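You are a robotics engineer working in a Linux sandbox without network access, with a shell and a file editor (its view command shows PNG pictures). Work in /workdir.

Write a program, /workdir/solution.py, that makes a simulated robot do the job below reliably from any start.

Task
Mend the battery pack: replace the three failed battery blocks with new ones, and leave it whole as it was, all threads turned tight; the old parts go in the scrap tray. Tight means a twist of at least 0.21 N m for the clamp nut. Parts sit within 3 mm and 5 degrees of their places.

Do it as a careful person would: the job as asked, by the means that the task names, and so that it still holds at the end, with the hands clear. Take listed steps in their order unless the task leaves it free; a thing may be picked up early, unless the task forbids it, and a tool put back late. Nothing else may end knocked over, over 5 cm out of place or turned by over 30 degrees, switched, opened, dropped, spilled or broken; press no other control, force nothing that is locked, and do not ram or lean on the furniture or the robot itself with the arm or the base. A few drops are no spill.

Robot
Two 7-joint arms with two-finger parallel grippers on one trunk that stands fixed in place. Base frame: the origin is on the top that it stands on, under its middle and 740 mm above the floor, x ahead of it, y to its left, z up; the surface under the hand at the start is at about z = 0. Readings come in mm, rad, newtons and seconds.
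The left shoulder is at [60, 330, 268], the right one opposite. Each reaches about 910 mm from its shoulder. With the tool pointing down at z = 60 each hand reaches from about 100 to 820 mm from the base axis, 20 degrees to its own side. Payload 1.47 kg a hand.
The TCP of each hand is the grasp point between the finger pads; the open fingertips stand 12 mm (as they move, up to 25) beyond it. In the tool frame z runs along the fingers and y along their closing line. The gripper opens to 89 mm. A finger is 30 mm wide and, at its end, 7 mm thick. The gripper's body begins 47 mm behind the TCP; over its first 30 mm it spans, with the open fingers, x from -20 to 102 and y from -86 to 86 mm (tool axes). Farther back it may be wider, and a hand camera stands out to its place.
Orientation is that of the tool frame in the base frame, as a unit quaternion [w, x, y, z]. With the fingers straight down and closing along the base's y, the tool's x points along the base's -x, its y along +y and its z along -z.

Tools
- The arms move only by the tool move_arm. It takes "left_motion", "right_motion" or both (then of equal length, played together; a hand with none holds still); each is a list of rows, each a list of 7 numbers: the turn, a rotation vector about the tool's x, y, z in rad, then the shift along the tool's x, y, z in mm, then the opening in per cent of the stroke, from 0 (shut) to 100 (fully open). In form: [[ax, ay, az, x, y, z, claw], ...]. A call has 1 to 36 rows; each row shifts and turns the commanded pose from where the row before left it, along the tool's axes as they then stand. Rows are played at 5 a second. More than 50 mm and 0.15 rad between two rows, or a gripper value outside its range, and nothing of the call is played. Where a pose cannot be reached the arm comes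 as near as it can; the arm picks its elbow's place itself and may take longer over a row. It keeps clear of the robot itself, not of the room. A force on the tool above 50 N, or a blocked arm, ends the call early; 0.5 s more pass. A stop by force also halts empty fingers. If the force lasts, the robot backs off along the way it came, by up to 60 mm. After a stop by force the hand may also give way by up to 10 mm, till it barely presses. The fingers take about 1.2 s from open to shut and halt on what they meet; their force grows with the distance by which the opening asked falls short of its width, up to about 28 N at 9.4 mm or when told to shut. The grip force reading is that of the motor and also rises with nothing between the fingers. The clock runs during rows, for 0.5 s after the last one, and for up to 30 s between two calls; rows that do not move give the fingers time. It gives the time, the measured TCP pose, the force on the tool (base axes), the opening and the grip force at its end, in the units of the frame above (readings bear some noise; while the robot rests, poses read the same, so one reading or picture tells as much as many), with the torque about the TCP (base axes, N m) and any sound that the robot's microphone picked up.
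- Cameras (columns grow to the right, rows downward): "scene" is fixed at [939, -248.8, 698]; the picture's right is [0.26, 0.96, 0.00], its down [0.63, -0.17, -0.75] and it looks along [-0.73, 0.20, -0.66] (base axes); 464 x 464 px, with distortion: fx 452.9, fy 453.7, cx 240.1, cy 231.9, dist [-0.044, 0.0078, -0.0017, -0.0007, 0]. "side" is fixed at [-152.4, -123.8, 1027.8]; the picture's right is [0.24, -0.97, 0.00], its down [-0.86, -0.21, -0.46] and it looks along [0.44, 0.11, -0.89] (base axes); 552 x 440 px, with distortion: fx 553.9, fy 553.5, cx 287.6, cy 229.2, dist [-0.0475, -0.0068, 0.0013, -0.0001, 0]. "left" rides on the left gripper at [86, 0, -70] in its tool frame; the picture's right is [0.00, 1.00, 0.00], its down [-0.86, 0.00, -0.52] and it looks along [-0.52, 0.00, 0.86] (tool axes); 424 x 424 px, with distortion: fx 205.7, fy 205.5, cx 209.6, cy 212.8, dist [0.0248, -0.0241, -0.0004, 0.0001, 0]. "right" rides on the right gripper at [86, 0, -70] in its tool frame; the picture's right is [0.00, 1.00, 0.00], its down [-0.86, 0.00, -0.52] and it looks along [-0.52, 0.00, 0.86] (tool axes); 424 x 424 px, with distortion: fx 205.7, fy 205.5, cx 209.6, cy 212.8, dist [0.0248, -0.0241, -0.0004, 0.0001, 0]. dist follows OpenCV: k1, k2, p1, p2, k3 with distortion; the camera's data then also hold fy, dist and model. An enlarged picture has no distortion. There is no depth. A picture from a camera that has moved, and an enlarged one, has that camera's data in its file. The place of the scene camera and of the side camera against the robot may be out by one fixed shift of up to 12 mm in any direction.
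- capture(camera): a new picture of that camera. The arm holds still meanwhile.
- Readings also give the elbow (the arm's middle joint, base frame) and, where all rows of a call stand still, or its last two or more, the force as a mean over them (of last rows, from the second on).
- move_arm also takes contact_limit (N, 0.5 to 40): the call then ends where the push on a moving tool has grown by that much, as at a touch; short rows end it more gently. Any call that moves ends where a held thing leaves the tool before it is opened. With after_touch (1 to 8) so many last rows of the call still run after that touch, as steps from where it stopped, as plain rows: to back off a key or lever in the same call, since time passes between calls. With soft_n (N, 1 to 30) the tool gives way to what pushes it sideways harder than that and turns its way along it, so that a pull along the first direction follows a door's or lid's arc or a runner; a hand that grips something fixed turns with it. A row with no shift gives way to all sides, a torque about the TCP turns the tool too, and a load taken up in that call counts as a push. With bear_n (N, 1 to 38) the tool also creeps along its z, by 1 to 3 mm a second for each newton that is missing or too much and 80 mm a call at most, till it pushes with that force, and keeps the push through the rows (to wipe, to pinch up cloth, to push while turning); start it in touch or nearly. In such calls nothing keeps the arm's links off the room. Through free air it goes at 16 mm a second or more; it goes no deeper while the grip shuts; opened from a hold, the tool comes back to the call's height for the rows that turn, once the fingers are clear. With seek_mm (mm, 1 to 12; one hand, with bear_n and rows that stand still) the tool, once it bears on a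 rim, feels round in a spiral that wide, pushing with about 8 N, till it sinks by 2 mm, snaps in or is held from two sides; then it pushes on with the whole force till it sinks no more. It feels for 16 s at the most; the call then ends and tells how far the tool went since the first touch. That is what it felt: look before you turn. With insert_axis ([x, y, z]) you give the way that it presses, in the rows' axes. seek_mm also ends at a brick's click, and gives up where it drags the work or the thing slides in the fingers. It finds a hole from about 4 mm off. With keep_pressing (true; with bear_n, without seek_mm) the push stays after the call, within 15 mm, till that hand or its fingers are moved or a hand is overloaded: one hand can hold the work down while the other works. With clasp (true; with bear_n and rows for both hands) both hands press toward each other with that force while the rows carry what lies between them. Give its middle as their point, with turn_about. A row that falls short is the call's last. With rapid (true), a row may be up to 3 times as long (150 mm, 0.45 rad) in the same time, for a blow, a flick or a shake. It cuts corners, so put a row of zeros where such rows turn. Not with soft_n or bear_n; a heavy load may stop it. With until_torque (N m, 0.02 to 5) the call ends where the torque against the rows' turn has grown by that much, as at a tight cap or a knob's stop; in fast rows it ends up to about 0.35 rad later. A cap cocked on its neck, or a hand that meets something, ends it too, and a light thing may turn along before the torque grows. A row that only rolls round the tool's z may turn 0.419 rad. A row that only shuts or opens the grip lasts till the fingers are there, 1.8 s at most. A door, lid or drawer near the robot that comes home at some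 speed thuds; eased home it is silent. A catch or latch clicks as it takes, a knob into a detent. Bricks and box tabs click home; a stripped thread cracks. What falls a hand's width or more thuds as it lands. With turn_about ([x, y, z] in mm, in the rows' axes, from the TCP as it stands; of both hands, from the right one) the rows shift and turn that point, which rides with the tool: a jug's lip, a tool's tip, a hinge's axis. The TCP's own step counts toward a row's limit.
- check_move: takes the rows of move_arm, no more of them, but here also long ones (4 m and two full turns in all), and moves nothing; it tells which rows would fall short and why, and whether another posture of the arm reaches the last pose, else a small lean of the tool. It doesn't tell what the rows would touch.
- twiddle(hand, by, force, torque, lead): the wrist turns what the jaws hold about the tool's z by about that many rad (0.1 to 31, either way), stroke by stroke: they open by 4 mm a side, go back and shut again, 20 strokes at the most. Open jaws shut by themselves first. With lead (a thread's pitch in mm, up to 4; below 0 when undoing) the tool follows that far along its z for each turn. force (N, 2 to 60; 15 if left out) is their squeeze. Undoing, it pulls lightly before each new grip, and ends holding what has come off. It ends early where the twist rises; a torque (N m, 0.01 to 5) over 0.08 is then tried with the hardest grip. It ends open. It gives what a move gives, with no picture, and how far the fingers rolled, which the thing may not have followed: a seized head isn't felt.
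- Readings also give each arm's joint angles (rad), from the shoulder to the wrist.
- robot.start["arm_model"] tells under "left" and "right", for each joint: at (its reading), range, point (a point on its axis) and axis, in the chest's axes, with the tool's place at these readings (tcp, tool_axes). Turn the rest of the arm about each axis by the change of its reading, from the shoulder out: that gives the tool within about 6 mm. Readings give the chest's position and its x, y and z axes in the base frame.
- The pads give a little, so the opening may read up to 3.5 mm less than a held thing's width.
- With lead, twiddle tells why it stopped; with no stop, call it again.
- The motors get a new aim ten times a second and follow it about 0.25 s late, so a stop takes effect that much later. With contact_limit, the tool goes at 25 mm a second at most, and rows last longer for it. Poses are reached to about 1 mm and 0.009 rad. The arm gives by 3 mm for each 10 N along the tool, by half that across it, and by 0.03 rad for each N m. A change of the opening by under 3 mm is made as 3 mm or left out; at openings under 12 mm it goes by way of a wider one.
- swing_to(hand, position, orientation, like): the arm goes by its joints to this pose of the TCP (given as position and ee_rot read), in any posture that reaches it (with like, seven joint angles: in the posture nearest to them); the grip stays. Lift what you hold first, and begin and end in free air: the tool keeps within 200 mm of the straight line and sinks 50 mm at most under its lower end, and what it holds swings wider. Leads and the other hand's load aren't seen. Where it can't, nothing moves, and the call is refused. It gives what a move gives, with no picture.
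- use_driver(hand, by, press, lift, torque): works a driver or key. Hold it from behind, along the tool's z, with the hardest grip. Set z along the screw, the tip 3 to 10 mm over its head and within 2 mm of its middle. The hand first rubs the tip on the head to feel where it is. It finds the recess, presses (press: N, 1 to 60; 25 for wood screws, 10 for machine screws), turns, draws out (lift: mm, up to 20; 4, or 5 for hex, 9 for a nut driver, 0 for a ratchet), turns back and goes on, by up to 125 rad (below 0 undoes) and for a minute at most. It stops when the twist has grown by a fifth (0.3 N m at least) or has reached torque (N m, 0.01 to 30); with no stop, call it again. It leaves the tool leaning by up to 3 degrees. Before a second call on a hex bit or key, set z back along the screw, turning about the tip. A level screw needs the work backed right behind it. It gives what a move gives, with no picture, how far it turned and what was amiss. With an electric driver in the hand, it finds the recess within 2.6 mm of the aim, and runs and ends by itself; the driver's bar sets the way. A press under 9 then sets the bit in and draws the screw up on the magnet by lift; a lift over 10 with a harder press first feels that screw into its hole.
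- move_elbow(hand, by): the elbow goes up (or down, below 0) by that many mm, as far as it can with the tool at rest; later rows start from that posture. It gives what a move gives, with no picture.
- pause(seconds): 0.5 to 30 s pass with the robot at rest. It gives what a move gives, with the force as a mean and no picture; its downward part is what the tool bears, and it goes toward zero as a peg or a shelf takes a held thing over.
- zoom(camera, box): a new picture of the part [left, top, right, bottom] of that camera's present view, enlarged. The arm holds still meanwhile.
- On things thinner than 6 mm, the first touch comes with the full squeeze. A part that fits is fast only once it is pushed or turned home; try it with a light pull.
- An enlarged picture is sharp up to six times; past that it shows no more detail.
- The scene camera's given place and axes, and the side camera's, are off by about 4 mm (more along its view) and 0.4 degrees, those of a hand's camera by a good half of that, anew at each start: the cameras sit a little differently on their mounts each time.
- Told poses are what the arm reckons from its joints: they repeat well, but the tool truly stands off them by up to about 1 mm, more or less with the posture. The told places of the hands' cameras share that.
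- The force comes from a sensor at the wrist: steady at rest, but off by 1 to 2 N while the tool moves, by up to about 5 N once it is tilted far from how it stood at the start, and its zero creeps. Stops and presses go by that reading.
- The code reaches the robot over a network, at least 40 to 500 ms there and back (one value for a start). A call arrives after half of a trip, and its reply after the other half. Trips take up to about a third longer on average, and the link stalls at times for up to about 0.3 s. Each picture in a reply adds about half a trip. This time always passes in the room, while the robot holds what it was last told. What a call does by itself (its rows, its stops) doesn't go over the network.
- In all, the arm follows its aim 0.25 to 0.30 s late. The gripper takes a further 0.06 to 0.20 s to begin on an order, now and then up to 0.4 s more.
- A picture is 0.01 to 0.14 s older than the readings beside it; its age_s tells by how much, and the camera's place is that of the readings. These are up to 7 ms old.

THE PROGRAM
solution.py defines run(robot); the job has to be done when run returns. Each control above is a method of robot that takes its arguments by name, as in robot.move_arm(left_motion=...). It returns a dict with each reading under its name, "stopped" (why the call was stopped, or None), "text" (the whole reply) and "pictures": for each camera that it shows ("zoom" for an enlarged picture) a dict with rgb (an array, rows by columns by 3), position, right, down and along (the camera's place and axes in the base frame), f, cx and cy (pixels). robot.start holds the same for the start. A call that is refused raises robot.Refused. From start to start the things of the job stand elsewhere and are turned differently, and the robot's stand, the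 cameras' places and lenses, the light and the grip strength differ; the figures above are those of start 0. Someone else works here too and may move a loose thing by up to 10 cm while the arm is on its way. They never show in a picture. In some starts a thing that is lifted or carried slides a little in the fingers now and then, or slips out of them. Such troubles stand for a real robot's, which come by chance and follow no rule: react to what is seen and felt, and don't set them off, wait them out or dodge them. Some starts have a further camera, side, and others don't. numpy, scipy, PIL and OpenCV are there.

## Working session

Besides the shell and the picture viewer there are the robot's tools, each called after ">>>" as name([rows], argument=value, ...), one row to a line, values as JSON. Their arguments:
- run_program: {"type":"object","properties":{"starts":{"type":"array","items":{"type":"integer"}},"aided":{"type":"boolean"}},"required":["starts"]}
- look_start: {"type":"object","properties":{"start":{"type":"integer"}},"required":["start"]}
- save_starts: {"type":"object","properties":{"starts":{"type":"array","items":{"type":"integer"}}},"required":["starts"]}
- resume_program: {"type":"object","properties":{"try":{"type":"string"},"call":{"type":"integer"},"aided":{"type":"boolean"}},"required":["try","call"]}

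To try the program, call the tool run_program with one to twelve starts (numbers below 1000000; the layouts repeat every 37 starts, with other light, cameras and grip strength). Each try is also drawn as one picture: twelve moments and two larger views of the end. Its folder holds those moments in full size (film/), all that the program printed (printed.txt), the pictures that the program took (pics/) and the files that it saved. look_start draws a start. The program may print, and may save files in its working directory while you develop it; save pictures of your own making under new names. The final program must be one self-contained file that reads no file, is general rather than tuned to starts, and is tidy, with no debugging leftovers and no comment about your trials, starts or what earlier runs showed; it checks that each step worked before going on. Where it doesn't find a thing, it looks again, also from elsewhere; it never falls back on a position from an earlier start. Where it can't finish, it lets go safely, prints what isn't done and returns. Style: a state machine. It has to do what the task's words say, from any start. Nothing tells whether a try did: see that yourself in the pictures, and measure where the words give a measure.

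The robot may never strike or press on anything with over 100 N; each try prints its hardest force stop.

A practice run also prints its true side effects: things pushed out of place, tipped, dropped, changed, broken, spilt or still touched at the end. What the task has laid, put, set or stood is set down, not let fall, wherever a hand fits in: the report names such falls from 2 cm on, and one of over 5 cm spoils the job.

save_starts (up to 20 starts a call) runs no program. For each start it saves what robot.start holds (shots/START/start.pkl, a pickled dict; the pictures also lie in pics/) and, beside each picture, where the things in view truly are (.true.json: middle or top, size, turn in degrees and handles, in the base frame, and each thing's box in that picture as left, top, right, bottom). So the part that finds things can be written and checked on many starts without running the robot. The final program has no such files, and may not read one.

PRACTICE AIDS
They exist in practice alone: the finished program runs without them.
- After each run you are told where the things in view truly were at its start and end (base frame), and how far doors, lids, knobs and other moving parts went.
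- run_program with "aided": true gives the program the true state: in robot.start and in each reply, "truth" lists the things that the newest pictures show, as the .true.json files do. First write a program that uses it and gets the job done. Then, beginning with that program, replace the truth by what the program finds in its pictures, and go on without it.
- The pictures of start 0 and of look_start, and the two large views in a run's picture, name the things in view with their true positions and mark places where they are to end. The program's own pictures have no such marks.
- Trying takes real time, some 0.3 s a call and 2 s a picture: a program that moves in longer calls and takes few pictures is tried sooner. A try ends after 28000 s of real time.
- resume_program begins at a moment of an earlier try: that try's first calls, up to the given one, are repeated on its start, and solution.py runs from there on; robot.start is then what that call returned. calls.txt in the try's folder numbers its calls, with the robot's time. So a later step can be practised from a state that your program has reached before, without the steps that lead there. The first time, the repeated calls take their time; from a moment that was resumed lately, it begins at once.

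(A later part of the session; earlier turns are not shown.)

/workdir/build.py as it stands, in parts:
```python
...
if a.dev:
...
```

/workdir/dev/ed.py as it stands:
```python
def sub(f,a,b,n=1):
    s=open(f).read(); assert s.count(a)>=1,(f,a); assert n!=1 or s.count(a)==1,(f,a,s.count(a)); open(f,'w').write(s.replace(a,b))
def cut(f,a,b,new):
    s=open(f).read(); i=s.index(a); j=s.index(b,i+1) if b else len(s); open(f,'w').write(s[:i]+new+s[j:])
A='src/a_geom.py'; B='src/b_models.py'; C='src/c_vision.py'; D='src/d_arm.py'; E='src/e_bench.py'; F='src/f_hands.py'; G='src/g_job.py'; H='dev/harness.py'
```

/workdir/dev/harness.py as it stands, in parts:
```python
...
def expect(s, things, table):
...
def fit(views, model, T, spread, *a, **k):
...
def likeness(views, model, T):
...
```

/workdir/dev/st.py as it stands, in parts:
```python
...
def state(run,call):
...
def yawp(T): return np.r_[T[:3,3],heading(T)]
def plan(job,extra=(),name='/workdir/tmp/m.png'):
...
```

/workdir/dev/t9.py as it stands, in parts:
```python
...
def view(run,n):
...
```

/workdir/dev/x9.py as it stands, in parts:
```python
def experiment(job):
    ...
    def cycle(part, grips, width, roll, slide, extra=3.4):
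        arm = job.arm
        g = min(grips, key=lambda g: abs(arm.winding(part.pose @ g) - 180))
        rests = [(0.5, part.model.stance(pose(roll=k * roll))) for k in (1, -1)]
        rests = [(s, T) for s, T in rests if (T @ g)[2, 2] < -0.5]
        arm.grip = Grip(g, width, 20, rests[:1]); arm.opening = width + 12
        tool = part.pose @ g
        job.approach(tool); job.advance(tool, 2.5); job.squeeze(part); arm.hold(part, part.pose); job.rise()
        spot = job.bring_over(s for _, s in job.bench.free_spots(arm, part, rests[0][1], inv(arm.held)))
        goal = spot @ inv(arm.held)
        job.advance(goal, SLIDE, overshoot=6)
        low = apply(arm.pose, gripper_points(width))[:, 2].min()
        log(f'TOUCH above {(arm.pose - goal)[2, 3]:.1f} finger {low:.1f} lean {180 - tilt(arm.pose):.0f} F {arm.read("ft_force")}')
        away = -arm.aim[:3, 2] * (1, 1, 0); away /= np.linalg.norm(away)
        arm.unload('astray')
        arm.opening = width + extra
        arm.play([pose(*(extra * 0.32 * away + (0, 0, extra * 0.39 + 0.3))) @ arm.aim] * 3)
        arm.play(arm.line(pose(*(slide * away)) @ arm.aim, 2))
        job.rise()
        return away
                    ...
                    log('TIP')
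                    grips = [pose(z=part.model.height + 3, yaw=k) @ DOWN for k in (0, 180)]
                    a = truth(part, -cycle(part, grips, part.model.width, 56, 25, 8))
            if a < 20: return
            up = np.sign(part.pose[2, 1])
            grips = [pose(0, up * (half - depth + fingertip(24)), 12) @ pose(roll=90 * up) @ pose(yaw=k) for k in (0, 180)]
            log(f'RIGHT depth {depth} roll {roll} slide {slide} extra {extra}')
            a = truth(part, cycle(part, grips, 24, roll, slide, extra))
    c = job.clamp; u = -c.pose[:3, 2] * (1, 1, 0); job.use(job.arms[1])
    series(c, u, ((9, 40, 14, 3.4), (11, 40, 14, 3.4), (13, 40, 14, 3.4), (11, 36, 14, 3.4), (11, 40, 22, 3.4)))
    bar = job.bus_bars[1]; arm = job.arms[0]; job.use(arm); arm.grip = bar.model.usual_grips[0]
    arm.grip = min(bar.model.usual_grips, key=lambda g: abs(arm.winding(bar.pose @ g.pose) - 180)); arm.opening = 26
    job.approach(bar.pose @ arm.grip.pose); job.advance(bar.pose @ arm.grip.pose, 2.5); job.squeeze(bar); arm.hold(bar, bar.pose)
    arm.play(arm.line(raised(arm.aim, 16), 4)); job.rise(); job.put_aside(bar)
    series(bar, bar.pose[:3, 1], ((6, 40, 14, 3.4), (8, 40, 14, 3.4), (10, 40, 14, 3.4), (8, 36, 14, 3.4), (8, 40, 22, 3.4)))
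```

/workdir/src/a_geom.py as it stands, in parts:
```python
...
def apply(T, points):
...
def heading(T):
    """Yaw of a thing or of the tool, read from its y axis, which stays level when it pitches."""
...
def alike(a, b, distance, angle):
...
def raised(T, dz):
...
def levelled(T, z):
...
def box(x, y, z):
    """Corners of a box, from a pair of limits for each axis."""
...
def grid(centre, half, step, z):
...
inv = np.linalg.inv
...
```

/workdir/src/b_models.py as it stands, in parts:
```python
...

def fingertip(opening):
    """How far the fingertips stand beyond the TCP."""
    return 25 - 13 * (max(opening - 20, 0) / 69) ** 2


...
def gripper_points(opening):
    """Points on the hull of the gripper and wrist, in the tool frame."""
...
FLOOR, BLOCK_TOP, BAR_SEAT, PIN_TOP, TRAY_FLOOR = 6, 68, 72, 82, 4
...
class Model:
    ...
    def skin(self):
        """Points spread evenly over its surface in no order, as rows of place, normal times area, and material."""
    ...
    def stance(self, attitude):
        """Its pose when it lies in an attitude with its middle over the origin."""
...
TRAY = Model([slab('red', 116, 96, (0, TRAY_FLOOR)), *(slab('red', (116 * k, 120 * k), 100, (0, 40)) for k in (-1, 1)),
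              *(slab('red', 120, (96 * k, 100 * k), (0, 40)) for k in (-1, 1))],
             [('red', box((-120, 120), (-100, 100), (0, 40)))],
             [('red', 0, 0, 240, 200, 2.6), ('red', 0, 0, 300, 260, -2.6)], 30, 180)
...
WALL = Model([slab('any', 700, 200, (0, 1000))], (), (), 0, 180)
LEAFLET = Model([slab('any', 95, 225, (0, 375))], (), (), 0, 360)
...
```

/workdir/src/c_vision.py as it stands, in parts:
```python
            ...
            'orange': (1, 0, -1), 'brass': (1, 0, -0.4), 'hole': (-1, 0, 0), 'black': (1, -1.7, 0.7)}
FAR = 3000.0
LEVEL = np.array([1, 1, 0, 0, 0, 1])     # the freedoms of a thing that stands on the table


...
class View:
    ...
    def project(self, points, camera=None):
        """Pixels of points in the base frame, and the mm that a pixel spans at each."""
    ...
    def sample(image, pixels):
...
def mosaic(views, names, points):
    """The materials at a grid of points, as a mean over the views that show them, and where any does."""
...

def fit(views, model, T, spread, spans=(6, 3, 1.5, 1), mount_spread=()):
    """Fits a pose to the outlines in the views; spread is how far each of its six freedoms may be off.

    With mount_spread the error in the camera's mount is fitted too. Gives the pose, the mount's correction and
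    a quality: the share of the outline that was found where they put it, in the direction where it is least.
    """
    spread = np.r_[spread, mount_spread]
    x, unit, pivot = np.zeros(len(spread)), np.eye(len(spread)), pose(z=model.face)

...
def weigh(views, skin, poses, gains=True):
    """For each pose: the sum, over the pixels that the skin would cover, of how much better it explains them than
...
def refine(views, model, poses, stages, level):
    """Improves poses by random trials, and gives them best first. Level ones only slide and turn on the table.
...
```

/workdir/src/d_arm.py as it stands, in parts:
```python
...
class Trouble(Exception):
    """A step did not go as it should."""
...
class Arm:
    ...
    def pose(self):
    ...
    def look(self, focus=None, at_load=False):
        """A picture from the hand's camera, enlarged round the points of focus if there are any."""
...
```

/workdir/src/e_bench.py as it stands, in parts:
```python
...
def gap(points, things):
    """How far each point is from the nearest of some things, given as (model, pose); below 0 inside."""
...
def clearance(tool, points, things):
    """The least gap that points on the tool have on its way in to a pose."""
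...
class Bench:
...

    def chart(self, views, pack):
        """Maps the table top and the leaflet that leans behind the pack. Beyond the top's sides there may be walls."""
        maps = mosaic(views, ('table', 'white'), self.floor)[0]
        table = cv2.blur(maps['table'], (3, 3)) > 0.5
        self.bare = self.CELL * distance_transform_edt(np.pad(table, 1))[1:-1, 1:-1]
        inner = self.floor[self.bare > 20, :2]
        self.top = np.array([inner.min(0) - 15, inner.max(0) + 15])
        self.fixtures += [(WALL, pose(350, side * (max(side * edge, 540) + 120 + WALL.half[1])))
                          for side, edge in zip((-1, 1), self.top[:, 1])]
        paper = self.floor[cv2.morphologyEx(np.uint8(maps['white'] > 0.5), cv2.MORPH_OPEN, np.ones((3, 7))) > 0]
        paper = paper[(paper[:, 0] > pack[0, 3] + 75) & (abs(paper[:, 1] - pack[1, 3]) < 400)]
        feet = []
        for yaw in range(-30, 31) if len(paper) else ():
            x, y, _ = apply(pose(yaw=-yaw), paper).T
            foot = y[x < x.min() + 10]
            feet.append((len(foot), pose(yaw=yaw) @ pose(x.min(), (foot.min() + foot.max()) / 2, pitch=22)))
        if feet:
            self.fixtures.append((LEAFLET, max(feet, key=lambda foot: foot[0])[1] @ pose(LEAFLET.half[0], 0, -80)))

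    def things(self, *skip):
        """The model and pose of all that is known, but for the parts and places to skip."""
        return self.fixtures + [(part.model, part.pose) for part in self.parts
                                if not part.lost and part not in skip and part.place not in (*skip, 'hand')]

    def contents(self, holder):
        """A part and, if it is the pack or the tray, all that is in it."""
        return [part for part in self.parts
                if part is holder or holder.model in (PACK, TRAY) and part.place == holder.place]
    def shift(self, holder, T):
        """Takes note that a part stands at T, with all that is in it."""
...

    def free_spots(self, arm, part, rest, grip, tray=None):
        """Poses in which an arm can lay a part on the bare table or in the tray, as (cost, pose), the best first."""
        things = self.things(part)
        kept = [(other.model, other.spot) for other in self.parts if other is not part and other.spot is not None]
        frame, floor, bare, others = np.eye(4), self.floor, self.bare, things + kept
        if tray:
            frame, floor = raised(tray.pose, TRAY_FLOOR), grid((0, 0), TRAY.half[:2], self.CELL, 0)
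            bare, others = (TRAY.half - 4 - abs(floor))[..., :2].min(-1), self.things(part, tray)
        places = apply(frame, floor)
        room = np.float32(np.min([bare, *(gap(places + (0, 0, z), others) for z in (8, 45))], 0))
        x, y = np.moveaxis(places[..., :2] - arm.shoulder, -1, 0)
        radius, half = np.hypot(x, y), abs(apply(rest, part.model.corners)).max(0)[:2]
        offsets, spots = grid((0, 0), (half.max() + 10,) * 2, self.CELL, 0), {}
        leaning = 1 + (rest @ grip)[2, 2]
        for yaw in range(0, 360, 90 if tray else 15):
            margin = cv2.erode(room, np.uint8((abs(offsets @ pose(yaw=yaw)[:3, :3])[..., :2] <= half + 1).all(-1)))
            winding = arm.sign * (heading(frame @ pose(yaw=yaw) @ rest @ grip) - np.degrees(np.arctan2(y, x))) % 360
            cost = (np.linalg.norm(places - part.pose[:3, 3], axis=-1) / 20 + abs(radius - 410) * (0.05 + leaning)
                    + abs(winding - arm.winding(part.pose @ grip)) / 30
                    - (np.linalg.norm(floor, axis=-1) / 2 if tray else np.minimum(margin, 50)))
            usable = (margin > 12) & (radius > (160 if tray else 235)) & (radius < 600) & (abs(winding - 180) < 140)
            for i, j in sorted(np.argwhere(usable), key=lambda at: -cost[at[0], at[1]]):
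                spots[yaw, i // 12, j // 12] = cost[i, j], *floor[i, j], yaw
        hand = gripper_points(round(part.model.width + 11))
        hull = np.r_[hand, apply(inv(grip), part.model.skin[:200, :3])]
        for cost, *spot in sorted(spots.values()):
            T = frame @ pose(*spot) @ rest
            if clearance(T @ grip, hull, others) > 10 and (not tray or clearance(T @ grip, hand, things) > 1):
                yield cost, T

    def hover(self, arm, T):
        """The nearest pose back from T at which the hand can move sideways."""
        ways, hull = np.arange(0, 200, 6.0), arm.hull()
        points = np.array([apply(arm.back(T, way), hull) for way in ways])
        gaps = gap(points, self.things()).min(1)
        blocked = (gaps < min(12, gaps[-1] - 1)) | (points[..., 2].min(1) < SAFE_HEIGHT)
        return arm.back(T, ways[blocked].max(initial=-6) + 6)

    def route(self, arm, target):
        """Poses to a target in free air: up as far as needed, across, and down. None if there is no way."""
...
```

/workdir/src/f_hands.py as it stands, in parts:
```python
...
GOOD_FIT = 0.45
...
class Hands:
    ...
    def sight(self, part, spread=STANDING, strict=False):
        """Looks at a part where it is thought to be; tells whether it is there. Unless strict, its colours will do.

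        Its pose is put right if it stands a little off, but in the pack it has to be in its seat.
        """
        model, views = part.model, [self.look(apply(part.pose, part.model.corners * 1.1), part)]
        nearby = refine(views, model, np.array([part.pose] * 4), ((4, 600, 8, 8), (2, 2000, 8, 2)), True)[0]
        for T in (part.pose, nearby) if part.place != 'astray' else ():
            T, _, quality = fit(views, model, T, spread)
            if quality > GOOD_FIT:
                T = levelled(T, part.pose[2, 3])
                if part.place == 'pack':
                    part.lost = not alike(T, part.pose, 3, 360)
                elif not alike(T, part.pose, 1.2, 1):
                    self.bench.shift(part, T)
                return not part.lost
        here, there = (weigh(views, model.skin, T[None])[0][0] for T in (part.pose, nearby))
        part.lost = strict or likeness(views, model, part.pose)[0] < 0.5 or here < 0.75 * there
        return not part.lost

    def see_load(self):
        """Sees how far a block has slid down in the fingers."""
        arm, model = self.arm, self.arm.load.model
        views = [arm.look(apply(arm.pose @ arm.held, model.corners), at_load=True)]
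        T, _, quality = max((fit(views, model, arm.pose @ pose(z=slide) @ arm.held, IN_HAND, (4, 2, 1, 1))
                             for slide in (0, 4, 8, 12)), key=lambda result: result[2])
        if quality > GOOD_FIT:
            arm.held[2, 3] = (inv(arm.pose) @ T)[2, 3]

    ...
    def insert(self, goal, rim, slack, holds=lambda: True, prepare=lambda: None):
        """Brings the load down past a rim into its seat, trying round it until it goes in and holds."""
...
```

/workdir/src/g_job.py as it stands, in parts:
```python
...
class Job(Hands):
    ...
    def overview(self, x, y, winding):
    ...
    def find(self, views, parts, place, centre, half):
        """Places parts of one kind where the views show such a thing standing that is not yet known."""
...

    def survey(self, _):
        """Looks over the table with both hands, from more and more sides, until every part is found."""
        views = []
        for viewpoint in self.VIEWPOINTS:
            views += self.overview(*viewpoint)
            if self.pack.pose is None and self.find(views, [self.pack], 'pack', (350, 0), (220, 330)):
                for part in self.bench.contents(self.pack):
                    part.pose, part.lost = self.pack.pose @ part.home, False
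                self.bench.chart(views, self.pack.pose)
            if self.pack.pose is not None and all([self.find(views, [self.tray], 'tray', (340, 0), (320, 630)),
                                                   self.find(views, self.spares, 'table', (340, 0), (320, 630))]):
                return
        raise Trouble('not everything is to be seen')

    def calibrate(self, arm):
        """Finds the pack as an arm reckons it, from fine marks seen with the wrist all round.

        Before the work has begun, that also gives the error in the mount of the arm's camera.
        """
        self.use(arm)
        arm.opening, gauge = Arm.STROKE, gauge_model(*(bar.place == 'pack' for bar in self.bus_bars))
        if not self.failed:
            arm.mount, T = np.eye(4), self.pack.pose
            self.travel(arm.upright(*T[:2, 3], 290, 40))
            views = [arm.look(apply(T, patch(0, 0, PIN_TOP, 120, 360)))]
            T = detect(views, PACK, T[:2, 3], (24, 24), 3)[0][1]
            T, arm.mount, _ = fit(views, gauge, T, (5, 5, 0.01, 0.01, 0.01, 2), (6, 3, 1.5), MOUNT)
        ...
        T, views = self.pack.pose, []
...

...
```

```bash
cd /workdir && cat > tmp/ed1.py <<'EOF'
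import sys; sys.path.insert(0,'dev')
from ed import *
sub(B,'''def fingertip(opening):''','''WRIST_POINT = (0, 0, -247)      # where the wrist bends, in the tool frame


def fingertip(opening):''')
cut(E,'    def chart(','    def things(','''    def chart(self, views, pack):
        """Maps the table top, the leaflet that leans behind the pack and whatever else lies about.

        Beyond the top's sides there may be walls.
        """
        maps = mosaic(views, ('table', 'white'), self.floor)[0]
        table = cv2.blur(maps['table'], (3, 3)) > 0.5
        inner = self.floor[distance_transform_edt(np.pad(table, 1))[1:-1, 1:-1] > 4, :2]
        self.top = np.array([inner.min(0) - 15, inner.max(0) + 15])
        self.fixtures += [(WALL, pose(350, side * (max(side * edge, 540) + 120 + WALL.half[1])))
                          for side, edge in zip((-1, 1), self.top[:, 1])]
        paper = self.floor[cv2.morphologyEx(np.uint8(maps['white'] > 0.5), cv2.MORPH_OPEN, np.ones((3, 7))) > 0]
        paper = paper[(paper[:, 0] > pack[0, 3] + 75) & (abs(paper[:, 1] - pack[1, 3]) < 400)]
        feet = []
        for yaw in range(-30, 31) if len(paper) else ():
            x, y, _ = apply(pose(yaw=-yaw), paper).T
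            foot = y[x < x.min() + 10]
            feet.append((len(foot), pose(yaw=yaw) @ pose(x.min(), (foot.min() + foot.max()) / 2, pitch=22)))
        if feet:
            self.fixtures.append((LEAFLET, max(feet, key=lambda foot: foot[0])[1] @ pose(LEAFLET.half[0], 0, -80)))
        odd = np.max([view.sample(view.open * (1 - view.expect(self.things(), self.top).known),
                                  view.project(self.floor)[0]) for view in views], 0) > 0.5
        odd = cv2.morphologyEx(np.uint8(odd & ~table), cv2.MORPH_OPEN, np.ones((3, 3))) > 0
        on_top = ((self.floor[..., :2] > inner.min(0)) & (self.floor[..., :2] < inner.max(0))).all(-1)
        self.bare = self.CELL * distance_transform_edt(on_top & ~odd)

''')
cut(E,'    def free_spots(','    def hover(','''    def free_spots(self, arm, part, rest, grip, tray=None):
        """Poses in which an arm can lay a part on the bare table or in the tray, as (cost, pose), the best first.

        Room that is kept for other parts comes last.
        """
        things = self.things(part)
        if tray:
            floor = grid((0, 0), TRAY.half[:2], self.CELL, 0)
            layouts = [(0, raised(tray.pose, TRAY_FLOOR), floor, (TRAY.half - 4 - abs(floor))[..., :2].min(-1),
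                        self.things(part, tray))]
        else:
            kept = [(other.model, other.spot) for other in self.parts if other is not part and other.spot is not None]
            layouts = [(toll, np.eye(4), self.floor, self.bare, others)
                       for toll, others in ((0, things + kept), (200, things))[:1 + bool(kept)]]
        half = abs(apply(rest, part.model.corners)).max(0)[:2]
        offsets = grid((0, 0), (half.max() + 10,) * 2, self.CELL, 0)
        hand = gripper_points(round(part.model.width + 11))
        hull = np.r_[hand, apply(inv(grip), part.model.skin[:200, :3])]
        for toll, frame, floor, bare, others in layouts:
            places, spots = apply(frame, floor), {}
            room = np.float32(np.min([bare, *(gap(places + (0, 0, z), others) for z in (8, 45))], 0))
            for yaw in range(0, 360, 90 if tray else 15):
                margin = cv2.erode(room, np.uint8((abs(offsets @ pose(yaw=yaw)[:3, :3])[..., :2] <= half + 1).all(-1)))
                tool = frame @ pose(yaw=yaw) @ rest @ grip
                out = places[..., :2] + (apply(tool, WRIST_POINT) - frame[:3, 3])[:2] - arm.shoulder
                span = np.linalg.norm(out, axis=-1)
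                winding = arm.sign * (heading(tool) - np.degrees(np.arctan2(out[..., 1], out[..., 0]))) % 360
                cost = (toll + np.linalg.norm(places - part.pose[:3, 3], axis=-1) / 20
                        + abs(span - 410) * (0.6 + 0.55 * tool[2, 2]) + abs(winding - arm.winding(part.pose @ grip)) / 30
                        - (np.linalg.norm(floor, axis=-1) / 2 if tray else np.minimum(margin, 50)))
                usable = (margin > 12) & (span > (160 if tray else 235)) & (span < 600) & (abs(winding - 180) < 140)
                for i, j in sorted(np.argwhere(usable), key=lambda at: -cost[at[0], at[1]]):
                    spots[yaw, i // 10, j // 10] = cost[i, j], *floor[i, j], yaw
            for cost, *spot in sorted(spots.values()):
                T = frame @ pose(*spot) @ rest
                if clearance(T @ grip, hull, others) > 10 and (not tray or clearance(T @ grip, hand, things) > 1):
                    yield cost, T

''')
cut(G,'    def survey(','    def calibrate(','''    def survey(self, _):
        """Looks over the table with both hands, from more and more sides, until every part is found."""
        views = self.overview(*self.VIEWPOINTS[0])
        for viewpoint in self.VIEWPOINTS[1:]:
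            views += self.overview(*viewpoint)
            if self.pack.pose is None and self.find(views, [self.pack], 'pack', (350, 0), (220, 330)):
                for part in self.bench.contents(self.pack):
                    part.pose, part.lost = self.pack.pose @ part.home, False
            if self.pack.pose is not None and all([self.find(views, [self.tray], 'tray', (340, 0), (320, 630)),
                                                   self.find(views, self.spares, 'table', (340, 0), (320, 630))]):
                return self.bench.chart(views, self.pack.pose)
        raise Trouble('not everything is to be seen')

''')
cut(F,"        model, views = part.model, [self.look(","    def see_load(","""        model, views = part.model, [self.look(apply(part.pose, part.model.corners * 1.1), part)]
        if part.place == 'pack' and fit(views, model, part.pose, spread, (2, 1.5, 1))[2] > GOOD_FIT:
            return True
        nearby = refine(views, model, np.array([part.pose] * 4), ((4, 600, 8, 8), (2, 2000, 8, 2)), True)[0]
        for T in (part.pose, nearby) if part.place != 'astray' else ():
            T, _, quality = fit(views, model, T, spread)
            if quality > GOOD_FIT:
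                T = levelled(T, part.pose[2, 3])
                if part.place == 'pack':
                    part.lost = not alike(T, part.pose, 3, 360)
                elif not alike(T, part.pose, 1.2, 1):
                    self.bench.shift(part, T)
                return not part.lost
        (here, area), (there, _) = (np.ravel(weigh(views, model.skin, T[None])) for T in (part.pose, nearby))
        part.lost = strict or likeness(views, model, part.pose)[0] < 0.5 or here + 0.06 * area < 0.78 * there
        return not part.lost

""")
EOF
python tmp/ed1.py && python build.py && python dev/t9.py | head -60
```

```text
1851 lines
021_start1 16 NUT wide 0.75 tight 0.75 [-0.63 -0.54 -0.06] [0.08 0.22 0.02 0.02 0.03 0.  ]
021_start1 18 NUT wide 0.70 tight 0.70 [-0.45 -0.31  0.06] [0.04 0.63 0.02 0.02 0.18 0.  ]
021_start1 20 CLAMP_BAR wide 0.60 tight 0.60 [-0.11  1.28  0.04] [0.19 0.34 0.04 0.07 0.   0.  ]
021_start1 22 RED_BAR wide 0.65 tight 0.65 [-0.19  0.18  0.2 ] [0.28 0.15 0.02 0.04 0.1  0.13]
021_start1 24 BLACK_BAR wide 0.72 tight 0.72 [ 0.22  0.79 -0.17] [0.37 0.05 0.01 0.06 0.04 0.13]
021_start1 26 FAILED_BLOCK wide 0.97 tight 0.97 [-0.62  0.    0.1 ] [0.13 0.07 0.13 0.2  0.   0.66]
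021_start1 29 FAILED_BLOCK wide 0.97 tight 0.97 [-0.45 -0.07  0.07] [0.12 0.1  0.1  0.27 0.   0.68]
021_start1 32 FAILED_BLOCK wide 0.99 tight 0.99 [-0.95 -0.24  0.11] [0.16 0.19 0.12 0.23 0.   0.33]
021_start1 37 NEW_BLOCK wide 0.99 tight 0.99 [ 0.2   0.14 -0.43] [0.21 0.06 0.16 0.11 0.   0.97]
021_start1 40 NEW_BLOCK wide 0.99 tight 0.99 [ 0.92 -0.05 -0.33] [0.99 0.14 0.22 0.26 0.1  0.93]
021_start1 43 NEW_BLOCK wide 0.08 tight 0.09 [1.35 0.93 1.24] [0.16 0.05 0.3  0.13 0.03 0.03]
021_start1 62 NEW_BLOCK wide 0.99 tight 0.99 [-0.8   0.71 -0.19] [0.23 0.09 0.2  0.12 0.   0.03]
021_start1 97 NUT wide 0.67 tight 0.65 [ 0.12 -0.04  0.18] [0.12 0.72 0.04 0.02 0.   0.  ]
021_start1 98 NUT wide 0.67 tight 0.71 [-1.23  0.42  1.1 ] [0.1  0.81 0.02 0.11 0.   0.16]
021_start1 99 NUT wide 0.69 tight 0.69 [ 0.12 -0.38 -0.15] [0.54 0.77 0.03 0.01 0.13 0.  ]
023_start4 28 NUT wide 0.60 tight 0.60 [-0.8  -0.33  0.06] [ 0.1   0.56  0.1   0.03 -0.    0.  ]
023_start4 29 NUT wide 0.70 tight 0.70 [-0.28 -0.3   0.21] [0.07 0.63 0.03 0.02 0.17 0.  ]
024_start0 24 NUT wide 0.67 tight 0.67 [ 0.25  0.28 -0.24] [0.15 0.73 0.04 0.05 0.   0.06]
024_start0 26 NUT wide 0.79 tight 0.79 [ 0.48  0.4  -0.12] [0.16 0.8  0.02 0.02 0.24 0.  ]
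024_start0 28 CLAMP_BAR wide 0.70 tight 0.70 [-0.38  0.16 -0.02] [0.33 0.53 0.06 0.09 0.   0.  ]
024_start0 30 RED_BAR wide 0.51 tight 0.51 [ 0.89 -0.85 -0.05] [0.19 0.15 0.06 0.13 0.17 0.12]
024_start0 32 BLACK_BAR wide 0.54 tight 0.54 [-0.26  0.36  0.21] [0.17 0.03 0.01 0.04 0.04 0.08]
024_start0 49 FAILED_BLOCK wide 0.99 tight 0.99 [-0.15  0.4   0.11] [0.1  0.29 0.19 0.28 0.   0.56]
024_start0 52 FAILED_BLOCK wide 0.99 tight 0.99 [-0.62  0.01  0.13] [0.11 0.07 0.2  0.28 0.   0.55]
024_start0 55 FAILED_BLOCK wide 0.99 tight 0.99 [-0.77  0.17  0.15] [0.13 0.11 0.11 0.24 0.   0.36]
024_start0 109 NEW_BLOCK wide 0.99 tight 0.99 [-0.4  -0.58  0.21] [0.12 0.1  0.18 0.18 0.   0.96]
024_start0 113 NEW_BLOCK wide 0.93 tight 0.93 [-0.74  0.12 -0.01] [0.22 0.09 0.11 0.04 0.   0.97]
024_start0 117 NEW_BLOCK wide 0.99 tight 0.99 [-0.5   0.52  0.12] [0.21 0.06 0.12 0.15 0.   0.2 ]
024_start0 133 NUT wide 0.84 tight 0.84 [ 0.58 -0.13 -0.2 ] [0.14 0.94 0.13 0.04 0.1  0.  ]
024_start0 134 NUT wide 0.70 tight 0.76 [-0.3  0.8  0.6] [0.2  0.91 0.05 0.05 0.03 0.03]
024_start0 135 NUT wide 0.69 tight 0.69 [-0.55 -0.49 -0.4 ] [0.31 0.75 0.02 0.01 0.04 0.  ]
024_start3 24 NUT wide 0.68 tight 0.68 [-0.29 -0.55  0.08] [0.19 0.07 0.03 0.11 0.   0.07]
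024_start3 26 NUT wide 0.69 tight 0.69 [-0.05  0.45  0.  ] [0.2  0.09 0.02 0.04 0.   0.04]
024_start3 28 CLAMP_BAR wide 0.58 tight 0.58 [ 0.57  0.03 -0.07] [0.42 0.34 0.05 0.12 0.   0.  ]
024_start3 30 RED_BAR wide 0.65 tight 0.65 [-0.21 -0.5  -0.14] [0.18 0.21 0.05 0.02 0.   0.15]
024_start3 32 BLACK_BAR wide 0.54 tight 0.54 [ 0.26 -0.48  0.07] [0.16 0.06 0.01 0.04 0.04 0.  ]
024_start3 34 FAILED_BLOCK wide 0.99 tight 0.99 [ 0.35  0.17 -0.04] [0.14 0.2  0.11 0.22 0.   0.66]
024_start3 37 FAILED_BLOCK wide 0.99 tight 0.99 [ 0.18 -0.14 -0.07] [0.12 0.13 0.1  0.25 0.   0.67]
024_start3 40 FAILED_BLOCK wide 0.95 tight 0.95 [ 0.28 -0.24 -0.05] [0.13 0.11 0.11 0.23 0.   0.35]
024_start3 47 NEW_BLOCK wide 0.99 tight 0.99 [ 0.23 -0.37 -0.05] [0.24 0.16 0.11 0.14 0.   0.97]
024_start3 53 NEW_BLOCK wide 0.98 tight 0.98 [-0.15  0.13 -0.06] [0.11 0.18 0.18 0.27 0.1  0.92]
024_start3 67 NEW_BLOCK wide 0.99 tight 0.99 [-0.2  -0.22 -0.09] [0.25 0.11 0.12 0.13 0.   0.04]
024_start3 94 NUT wide 0.76 tight 0.78 [-1.18  0.24 -0.44] [0.1  0.74 0.08 0.01 0.   0.  ]
024_start3 95 NUT wide 0.81 tight 0.80 [-0.17 -0.19 -0.01] [0.19 0.1  0.05 0.07 0.16 0.26]
024_start3 96 NUT wide 0.66 tight 0.67 [-0.06 -0.23 -0.06] [0.65 0.69 0.01 0.01 0.04 0.  ]
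025_start12 24 NUT wide 0.67 tight 0.67 [-0.12 -0.   -0.16] [0.19 0.74 0.03 0.1  0.   0.09]
025_start12 26 NUT wide 0.81 tight 0.81 [ 0.   -0.15  0.02] [0.46 0.09 0.04 0.05 0.   0.03]
025_start12 28 CLAMP_BAR wide 0.60 tight 0.60 [ 0.49  0.31 -0.12] [0.6  0.43 0.05 0.13 0.   0.  ]
025_start12 30 RED_BAR wide 0.80 tight 0.80 [ 0.23  0.43 -0.03] [0.39 0.53 0.03 0.07 0.04 0.12]
025_start12 32 BLACK_BAR wide 0.80 tight 0.80 [-0.24 -0.01 -0.08] [0.8  0.04 0.09 0.1  0.07 0.05]
025_start12 34 FAILED_BLOCK wide 0.99 tight 0.99 [ 0.32 -0.01 -0.01] [0.11 0.17 0.11 0.21 0.   0.65]
025_start12 37 FAILED_BLOCK wide 0.97 tight 0.97 [ 0.06 -0.4  -0.02] [0.12 0.16 0.14 0.31 0.   0.69]
025_start12 40 FAILED_BLOCK wide 0.97 tight 0.97 [-0.18 -0.11 -0.  ] [0.11 0.24 0.11 0.22 0.   0.02]
025_start12 46 NEW_BLOCK wide 0.99 tight 0.99 [0.06 0.59 0.04] [0.21 0.1  0.15 0.12 0.   0.97]
025_start12 60 NEW_BLOCK wide 0.99 tight 0.99 [-0.01  0.19  0.09] [0.23 0.08 0.12 0.15 0.   0.97]
025_start12 64 NEW_BLOCK wide 0.99 tight 0.99 [ 0.12  0.17 -0.03] [0.22 0.07 0.13 0.05 0.   0.  ]
025_start12 80 NUT wide 0.77 tight 0.80 [ 0.04 -0.81 -1.  ] [0.63 0.16 0.02 0.05 0.   0.1 ]
025_start12 81 NUT wide 0.75 tight 0.82 [ 0.87 -0.18  0.24] [0.8  0.82 0.03 0.01 0.17 0.  ]
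025_start5 24 NUT wide 0.68 tight 0.67 [ 0.17 -0.05 -0.32] [0.1  0.31 0.04 0.05 0.   0.1 ]
025_start5 26 NUT wide 0.64 tight 0.63 [-0.16  0.47 -0.  ] [0.24 0.13 0.04 0.02 0.   0.03]
```

```bash
cd /workdir && cat > tmp/ed2.py <<'EOF'
import sys; sys.path.insert(0,'dev')
from ed import *
cut(F,"        if part.place == 'pack' and fit(views","            if quality > GOOD_FIT:\n                T = levelled","""        nearby = refine(views, model, np.array([part.pose] * 4), ((4, 600, 8, 8), (2, 2000, 8, 2)), True)[0]
        guesses = [(part.pose, (2, 1.5, 1))] * (part.place == 'pack') + [(part.pose, WIDE), (nearby, WIDE)]
        for T, spans in guesses if part.place != 'astray' else ():
            T, _, quality = fit(views, model, T, spread, spans)
""")
sub(C,"def fit(views, model, T, spread, spans=(6, 3, 1.5, 1), mount_spread=()):","def fit(views, model, T, spread, spans=WIDE, mount_spread=()):")
sub(C,"FAR = 3000.0\n","FAR = 3000.0\nWIDE = (6, 3, 1.5, 1)                    # how far edges are looked for, round by round\n")
sub('dev/x9.py',"    c = job.clamp; u =","""    b = job.bench
    on = ((b.floor[..., :2] > b.top[0] + 15) & (b.floor[..., :2] < b.top[1] - 15)).all(-1)
    b.bare = b.CELL * distance_transform_edt(on)
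    for p in job.parts: p.spot = None
    c = job.clamp; u =""")
EOF
python tmp/ed2.py && python build.py --dev --resume runs/026_start47/state_230.pkl --extra dev/x9.py && cat > tmp/t.py <<'EOF'
import sys; sys.path.insert(0,'/workdir/dev')
from st import *
import time
job=state('026_start47',230); c=job.clamp
b = job.bench
on = ((b.floor[..., :2] > b.top[0] + 15) & (b.floor[..., :2] < b.top[1] - 15)).all(-1)
b.bare = b.CELL * distance_transform_edt(on)
for p in job.parts: p.spot = None
for arm in job.arms:
  for k in (0,180):
    up=np.sign(c.pose[2,1]); g=pose(0,up*(10-9+fingertip(24)),12)@pose(roll=90*up)@pose(yaw=k)
    rest=[T for T in (c.model.stance(pose(roll=s*40)) for s in (1,-1)) if (T@g)[2,2]<-0.5][0]
    t=time.time(); S=list(job.bench.free_spots(arm,c,rest,g))
    print(arm.side,k,len(S),round(time.time()-t,1),[(round(a),*yawp(T).round()[[0,1,3]].tolist(),round(arm.winding(T@g))) for a,T in S[:6]])
plan(job,[(apply(T,box((-150,150),(0,0),(0,0))),(0,255,0)) for a,T in S])
EOF
python tmp/t.py
```

```text
2044 lines
left 0 9 2.0 [(30, 202.0, 337.0, 105.0, 281), (37, 202.0, 354.0, 120.0, 289), (39, 202.0, 297.0, 105.0, 296), (40, 202.0, 349.0, 120.0, 291), (41, 295.0, 447.0, -0.0, 156), (42, 202.0, 352.0, 105.0, 276)]
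left 180 4 1.8 [(37, 202.0, 354.0, 120.0, 109), (40, 202.0, 349.0, 120.0, 111), (45, 200.0, 350.0, 135.0, 124), (55, 355.0, 370.0, -135.0, 215)]
right 0 7 1.6 [(-3, 622.0, -445.0, -90.0, 258), (1, 622.0, -400.0, -90.0, 263), (4, 632.0, -455.0, -90.0, 257), (12, 642.0, -465.0, -90.0, 257), (13, 642.0, -450.0, -90.0, 258), (14, 598.0, -453.0, -105.0, 272)]
right 180 0 1.7 []
```

View /workdir/tmp/m.png

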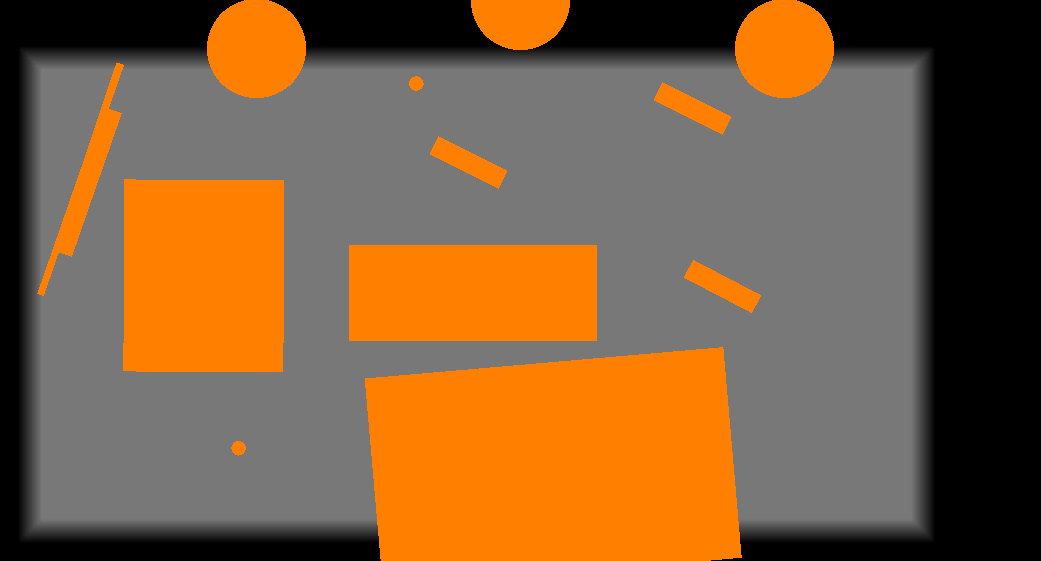

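```bash
cd /workdir && python - <<'EOF'
import sys; sys.path.insert(0,'dev')
from ed import *
sub('dev/x9.py',"""        g = min(grips, key=lambda g: abs(arm.winding(part.pose @ g) - 180))
        rests = [(0.5, part.model.stance(pose(roll=k * roll))) for k in (1, -1)]
        rests = [(s, T) for s, T in rests if (T @ g)[2, 2] < -0.5]
""","""        def rests_of(g): return [(0.5, T) for T in (part.model.stance(pose(roll=k * roll)) for k in (1, -1)) if (T @ g)[2, 2] < -0.5]
        def price(g):
            if not 20 < arm.winding(part.pose @ g) < 335: return 1e4
            return next(job.bench.free_spots(arm, part, rests_of(g)[0][1], g), (999,))[0]
        g = min(grips, key=price); rests = rests_of(g)
""")
EOF
python build.py --dev --resume runs/026_start47/state_230.pkl --extra dev/x9.py
```

```text
2046 lines
```

>>> resume_program(try="026_start47", call=230, aided=true)

```text
start 47: the program ran to its end; ended at 435 s after 8 calls; force stops 0; side effects: bp clamp on the floor; picture: runs/031_start47/film.png
truly, at the start (base frame, mm): battery block middle [133.0, 215.0, 33.0], turned 156.0 degrees; battery block middle [365.0, 3.0, 39.0], turned -90.0 degrees; battery block middle [206.0, -62.0, 33.0], turned 153.0 degrees; battery block middle [365.0, -81.0, 39.0], turned -90.0 degrees; battery block middle [365.0, -123.0, 39.0], turned -90.0 degrees; battery block middle [360.0, 253.0, 33.0], turned -24.0 degrees; clamp bar middle [365.0, -60.0, 80.0], turned -90.0 degrees; red bus bar middle [403.0, -60.0, 84.0], turned -90.0 degrees; black bus bar middle [327.0, -60.0, 84.0], turned -90.0 degrees; clamp nut middle [365.0, 80.0, 91.0], turned -90.0 degrees; clamp nut middle [365.0, -200.0, 91.0], turned -90.0 degrees; failed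 battery block middle [365.0, 45.0, 39.0], turned -90.0 degrees; failed battery block middle [365.0, -39.0, 39.0], turned -90.0 degrees; failed battery block middle [365.0, -165.0, 39.0], turned -90.0 degrees; scrap tray top [345.0, -390.0, 4.0], turned -90.0 degrees; leaflet middle [538.0, 32.0, 133.0], turned -89.0 degrees
truly, at the end (base frame, mm): battery block middle [133.0, 215.0, 33.0], turned 156.0 degrees; battery block middle [365.0, 2.0, 39.0], turned -90.0 degrees; battery block middle [206.0, -62.0, 33.0], turned 153.0 degrees; battery block middle [366.0, -82.0, 39.0], turned -90.0 degrees; battery block middle [366.0, -124.0, 39.0], turned -90.0 degrees; battery block middle [360.0, 253.0, 33.0], turned -24.0 degrees; clamp bar middle [780.0, -423.0, -13.0], turned -87.0 degrees; red bus bar middle [404.0, -61.0, 86.0], turned -90.0 degrees; black bus bar middle [328.0, -61.0, 84.0], turned -90.0 degrees; clamp nut middle [103.0, -131.0, 15.0], turned 7.0 degrees; clamp nut middle [559.0, -353.0, 15.0], turned 83.0 degrees; failed battery block middle [365.0, 44.0, 39.0], turned -90.0 degrees; failed battery block middle [366.0, -40.0, 39.0], turned -90.0 degrees; failed battery block middle [366.0, -166.0, 39.0], turned -90.0 degrees; scrap tray top [345.0, -390.0, 4.0], turned -90.0 degrees; scrap tray middle [345.0, -390.0, 20.0], turned -90.0 degrees
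ne 1355, in bring_over
    self.approach(spot @ inv(arm.held))
    ~~~~~~~~~~~~~^^^^^^^^^^^^^^^^^^^^^^
  File "solution.py", line 1132, in approach
    self.travel(self.bench.hover(self.arm, T))
    ~~~~~~~~~~~^^^^^^^^^^^^^^^^^^^^^^^^^^^^^^^
  File "solution.py", line 1129, in travel
    self.arm.fly(self.route(target))
    ~~~~~~~~~~~~^^^^^^^^^^^^^^^^^^^^
  File "solution.py", line 817, in fly
    self.play(poses)
    ~~~~~~~~~^^^^^^^
  File "solution.py", line 804, in play
    raise Slip(f'the {part.name} slipped out of the fingers')
<run_path>.Slip: the clamp bar slipped out of the fingers

clock 435 calls 238
```

```bash
cd /workdir && head -30 runs/031_start47/log.txt | cut -c1-260; python dev/fv.py 4 0.7 031_start47:1,2,3,4 2>&1 | tail -2
```

```text
TRUE clamp bar [226.0, -542.0, 9.0] -19.0 104
RIGHT depth 9 roll 40 slide 14 extra 3.4
232 422.6 r travel/fly n25  p[233.7, -518.1, 110.2] y161.0 j10 F[ 0.3  0.  -0.2] T-0.02 w36.8
233 426.3 r cycle/advance n10 [4] p[227.7, -535.9, 34.0] y160.9 j18 F[ 0.6 -0.1  0. ] T-0.03 w36.8
234 427.7 r squeeze/set_fingers n1  p[227.8, -535.9, 34.2] y160.9 j18 F[0.5 0.1 0.5] T0.0 w24.1
235 429.9 r rise/fly n8  p[228.4, -536.6, 124.8] y160.9 j6 F[ 0.5 -0.3 -1.3] T-0.04 w24.1
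236 431.5 r POSTURE move_elbow can_go/route p[227.9, -536.0, 123.9] j[-37. -39.  -7. 170. -24.  46.  -7.] e[-58.1, -250.0, 529.0]
238 434.8 r travel/fly n14  p[599.0, -446.9, 124.4] y92.9 j-44 F[-0.5  0.1 -1.3] T-0.01 w0.0 heard: thud stopped in row 13 (right hand): the held thing left the tool; the commanded pose is now the measured one
Traceback (most recent call last):
  File "solution.py", line 1984, in run
    if 'experiment' in globals(): experiment(job)
                                  ~~~~~~~~~~^^^^^
  File "solution.py", line 2041, in experiment
    series(c, u, ((9, 40, 14, 3.4), (11, 40, 14, 3.4), (13, 40, 14, 3.4), (11, 36, 14, 3.4), (11, 40, 22, 3.4)))
    ~~~~~~^^^^^^^^^^^^^^^^^^^^^^^^^^^^^^^^^^^^^^^^^^^^^^^^^^^^^^^^^^^^^^^^^^^^^^^^^^^^^^^^^^^^^^^^^^^^^^^^^^^^^^
  File "solution.py", line 2035, in series
    a = truth(part, cycle(part, grips, 24, roll, slide, extra))
                    ~~~~~^^^^^^^^^^^^^^^^^^^^^^^^^^^^^^^^^^^^^
  File "solution.py", line 2010, in cycle
    spot = job.bring_over(s for _, s in job.bench.free_spots(arm, part, rests[0][1], inv(arm.held)))
  File "solution.py", line 1941, in w
    r = f(*a, **k); log('   ' + name.upper(), note(r, *a)); return r
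  File "solution.py", line 1355, in bring_over
    self.approach(spot @ inv(arm.held))
    ~~~~~~~~~~~~~^^^^^^^^^^^^^^^^^^^^^^
  File "solution.py", line 1132, in approach
    self.travel(self.bench.hover(self.arm, T))
    ~~~~~~~~~~~^^^^^^^^^^^^^^^^^^^^^^^^^^^^^^^
  File "solution.py", line 1129, in travel
    self.arm.fly(self.route(target))
                                      ~~~~^^^^^^^^^^^^^^^^^^^^^^^^^^^^^^^^^^^^^^
FileNotFoundError: [Errno 2] No such file or directory: '/workdir/runs/031_start47/fits.pkl'
```

View /workdir/runs/031_start47/film.png

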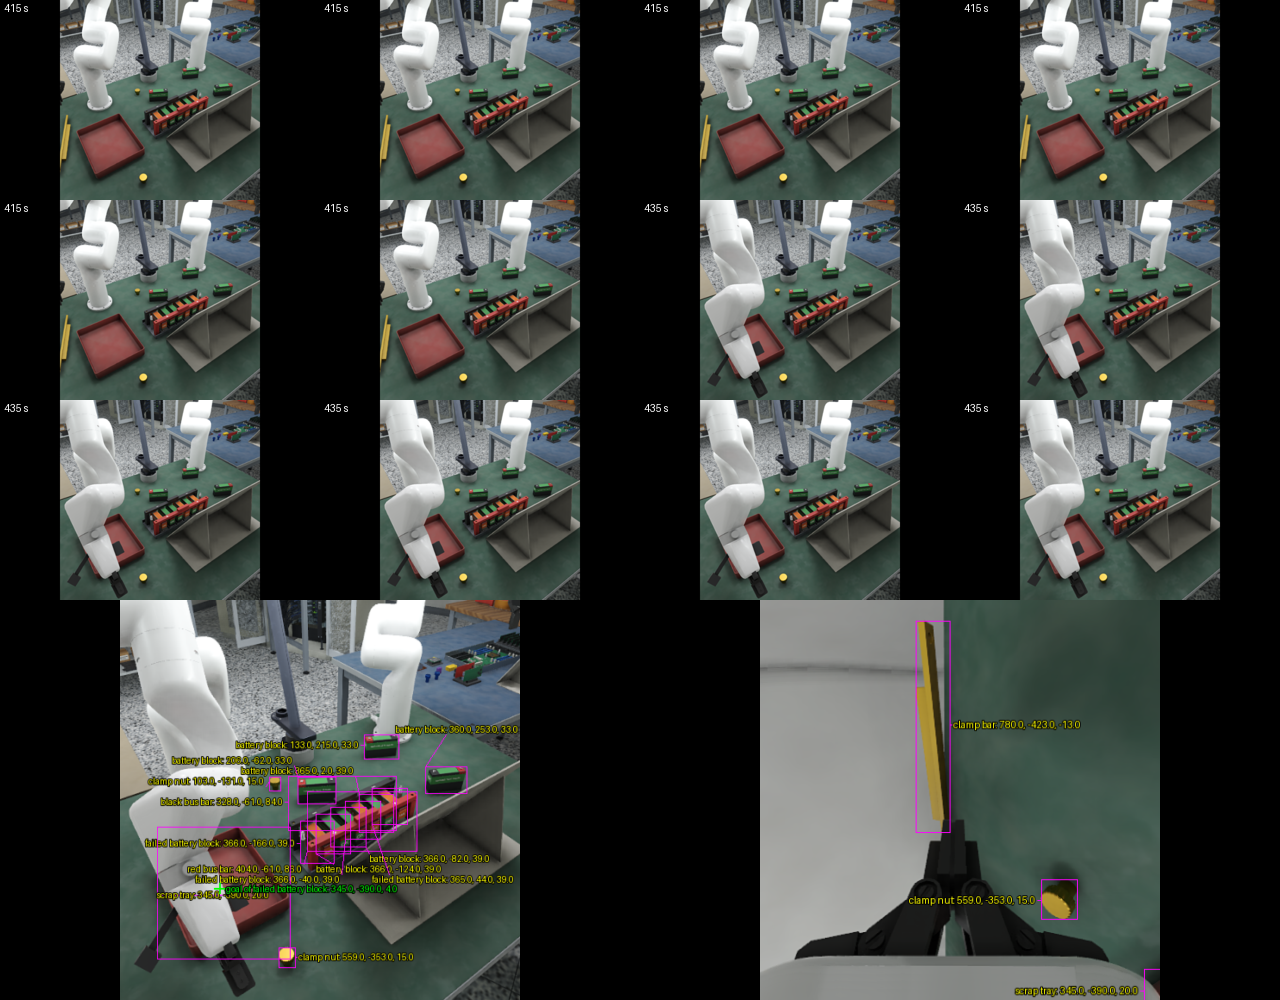

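```bash
cd /workdir && dev/sum.sh 025_start5 025_start12 | cut -c1-220
```

```text
#### 025_start5

survey pack  [0 t0]
calibrate left arm [4 t6] q0.74 at[316.04  43.02  82.    -0.06] q0.94 at[315.51  39.45  82.    -0.07]
calibrate right arm [23 t50] q0.78 at[312.09  41.97  82.    -0.12] q0.95 at[315.38  39.96  82.     0.08]
read_blocks pack  [42 t91]
make_room pack  [44 t94]
undo_nut clamp nut [44 t94]
put_aside clamp nut [86 t181]
undo_nut clamp nut [92 t193]
put_aside clamp nut [139 t294]
lift_bar clamp bar [146 t306]
put_aside clamp bar [156 t325]
lift_bar red bus [162 t336] <pop>
put_aside red bus [172 t356]
lift_bar black bus [179 t368] <pop>
put_aside black bus [187 t379]
scrap_block failed block [193 t391]
scrap_block failed block [208 t425]
scrap_block failed block [221 t447]
fit_block new block [234 t474] z-0.1 I
fit_block new block [249 t502] z-0.15 I z0.81 I z-0.55 I
fit_block new block [271 t545] z0.04 I
fit_bar red bus [287 t588] z-0.5 I <snap>
fit_bar black bus [308 t629] z-0.8 I <snap>
fit_bar clamp bar [327 t665] z1. I  PROBE -0.6
start_nut clamp nut [351 t711] I I I
start_nut clamp nut [406 t838]
   !!! TROUBLE start_nut the clamp nut slipped out of the fingers
recover   [417 t857]
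search clamp nut [418 t858]  SETTLE clamp nut astray [488.46 183.4 30.35 118.32] tilt 179 err[ 1.63 -0.63 0.35] dyaw0.0 tilt180
start_nut clamp nut [442 t889] { GRIP left clamp nut astray cost33 width18.0 open38.0 steps1 tool[488.88 202.46 42.49 -91.68] lean35 wind285}
put_aside clamp nut [451 t907]
search clamp nut [457 t921]  SETTLE clamp nut astray [457.54 443.9 13.99 116.61] tilt 91 err[ 1.62 -0.36 -0.34] dyaw0.0 tilt90
start_nut clamp nut [481 t952] { GRIP left clamp nut astray cost28 width27.2 open47.2 steps0 tool[435.79 468.45 36.69 -57.83] lean38 wind282}
put_aside clamp nut [490 t969]
search clamp nut [495 t982]  SETTLE clamp nut table [450.99 455.21 0. -61.47] tilt 1 err[ 1.07 -0.12 -0.24] dyaw0.0 tilt0
start_nut clamp nut [519 t1012] I 2 2 2 -3 2 -1 -2 3 -4 2 -3 -2 1 1 -2 -3 -2 -3 2 2 2 2 2 3 4 4 -3 -2 -4 -2 -2 8 22
tighten_nut clamp nut [600 t1143] 4 4 3 4 2 3 4 3 1 3 4 4 3 1 4 5 3 2 -2 2 3 3 2 2 3 3 0 6 -3 5 7 6 5 0 10 0 -4 13 9 5 16 9 17 -1 16 17 19 18 17 17 20 21 24 26 22 23 28 32 23 24 36 40
tighten_nut clamp nut [677 t1235] 33 28 22 22 38
#### 025_start12

survey pack  [0 t0]
calibrate left arm [4 t3] q0.84 at[314.33  39.62  82.     0.2 ] q0.93 at[315.14  40.27  82.     0.03]
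calibrate right arm [23 t44] q0.74 at[313.22  39.47  82.    -0.15] q0.94 at[314.35  40.27  82.     0.03]
read_blocks pack  [42 t80]
make_room pack  [44 t83]
undo_nut clamp nut [44 t83]
put_aside clamp nut [89 t172]
undo_nut clamp nut [95 t184]
put_aside clamp nut [142 t281]
lift_bar clamp bar [148 t294]
put_aside clamp bar [157 t313]
lift_bar red bus [163 t323] <pop>
put_aside red bus [172 t341]
lift_bar black bus [179 t353] <pop>
put_aside black bus [187 t367]
scrap_block failed block [193 t380]
scrap_block failed block [209 t412]
scrap_block failed block [222 t433]
fit_block new block [235 t458] z-0.45 I
fit_block new block [250 t488] chk chk chk chk { GRIP left new block table cost17 width25.2 open45.2 steps0 tool[ 196.35 319.88 64.07 -117.58] lean15 wind247}
put_aside new block [263 t510]
search new block [268 t519]  SETTLE new block table [315.5 443.75 0. 44.91] tilt 1 err[ 0.98 0.12 -0.06] dyaw-0.1 tilt0
fit_block new block [292 t547] z-1.11 I
fit_block new block [307 t572] z-0.61 I
fit_bar red bus [321 t593] z-1. I <snap>
fit_bar black bus [339 t623] z-0.7 I <snap>
fit_bar clamp bar [359 t656] z1.4 I  PROBE -0.4
start_nut clamp nut [381 t697] I
start_nut clamp nut [422 t778] I -1 -1 5 4 4 5 2 -1 3 -2 -1 0 -1 -1 1 4 1 4 -1 2 -1 -1 5 5 4 4 6 0 6 10 18
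tighten_nut clamp nut [502 t903] -1 0 -2 0 0 0 0 -1 2 2 2 1 0 1 3 2 3 3 5 5 5 3 8 18 19 20 18 22 22 19 28 31 32 27 33 34 24 22 18 19 26 30 31 34 38
tighten_nut clamp nut [560 t963] 24 28 24 27 40
```

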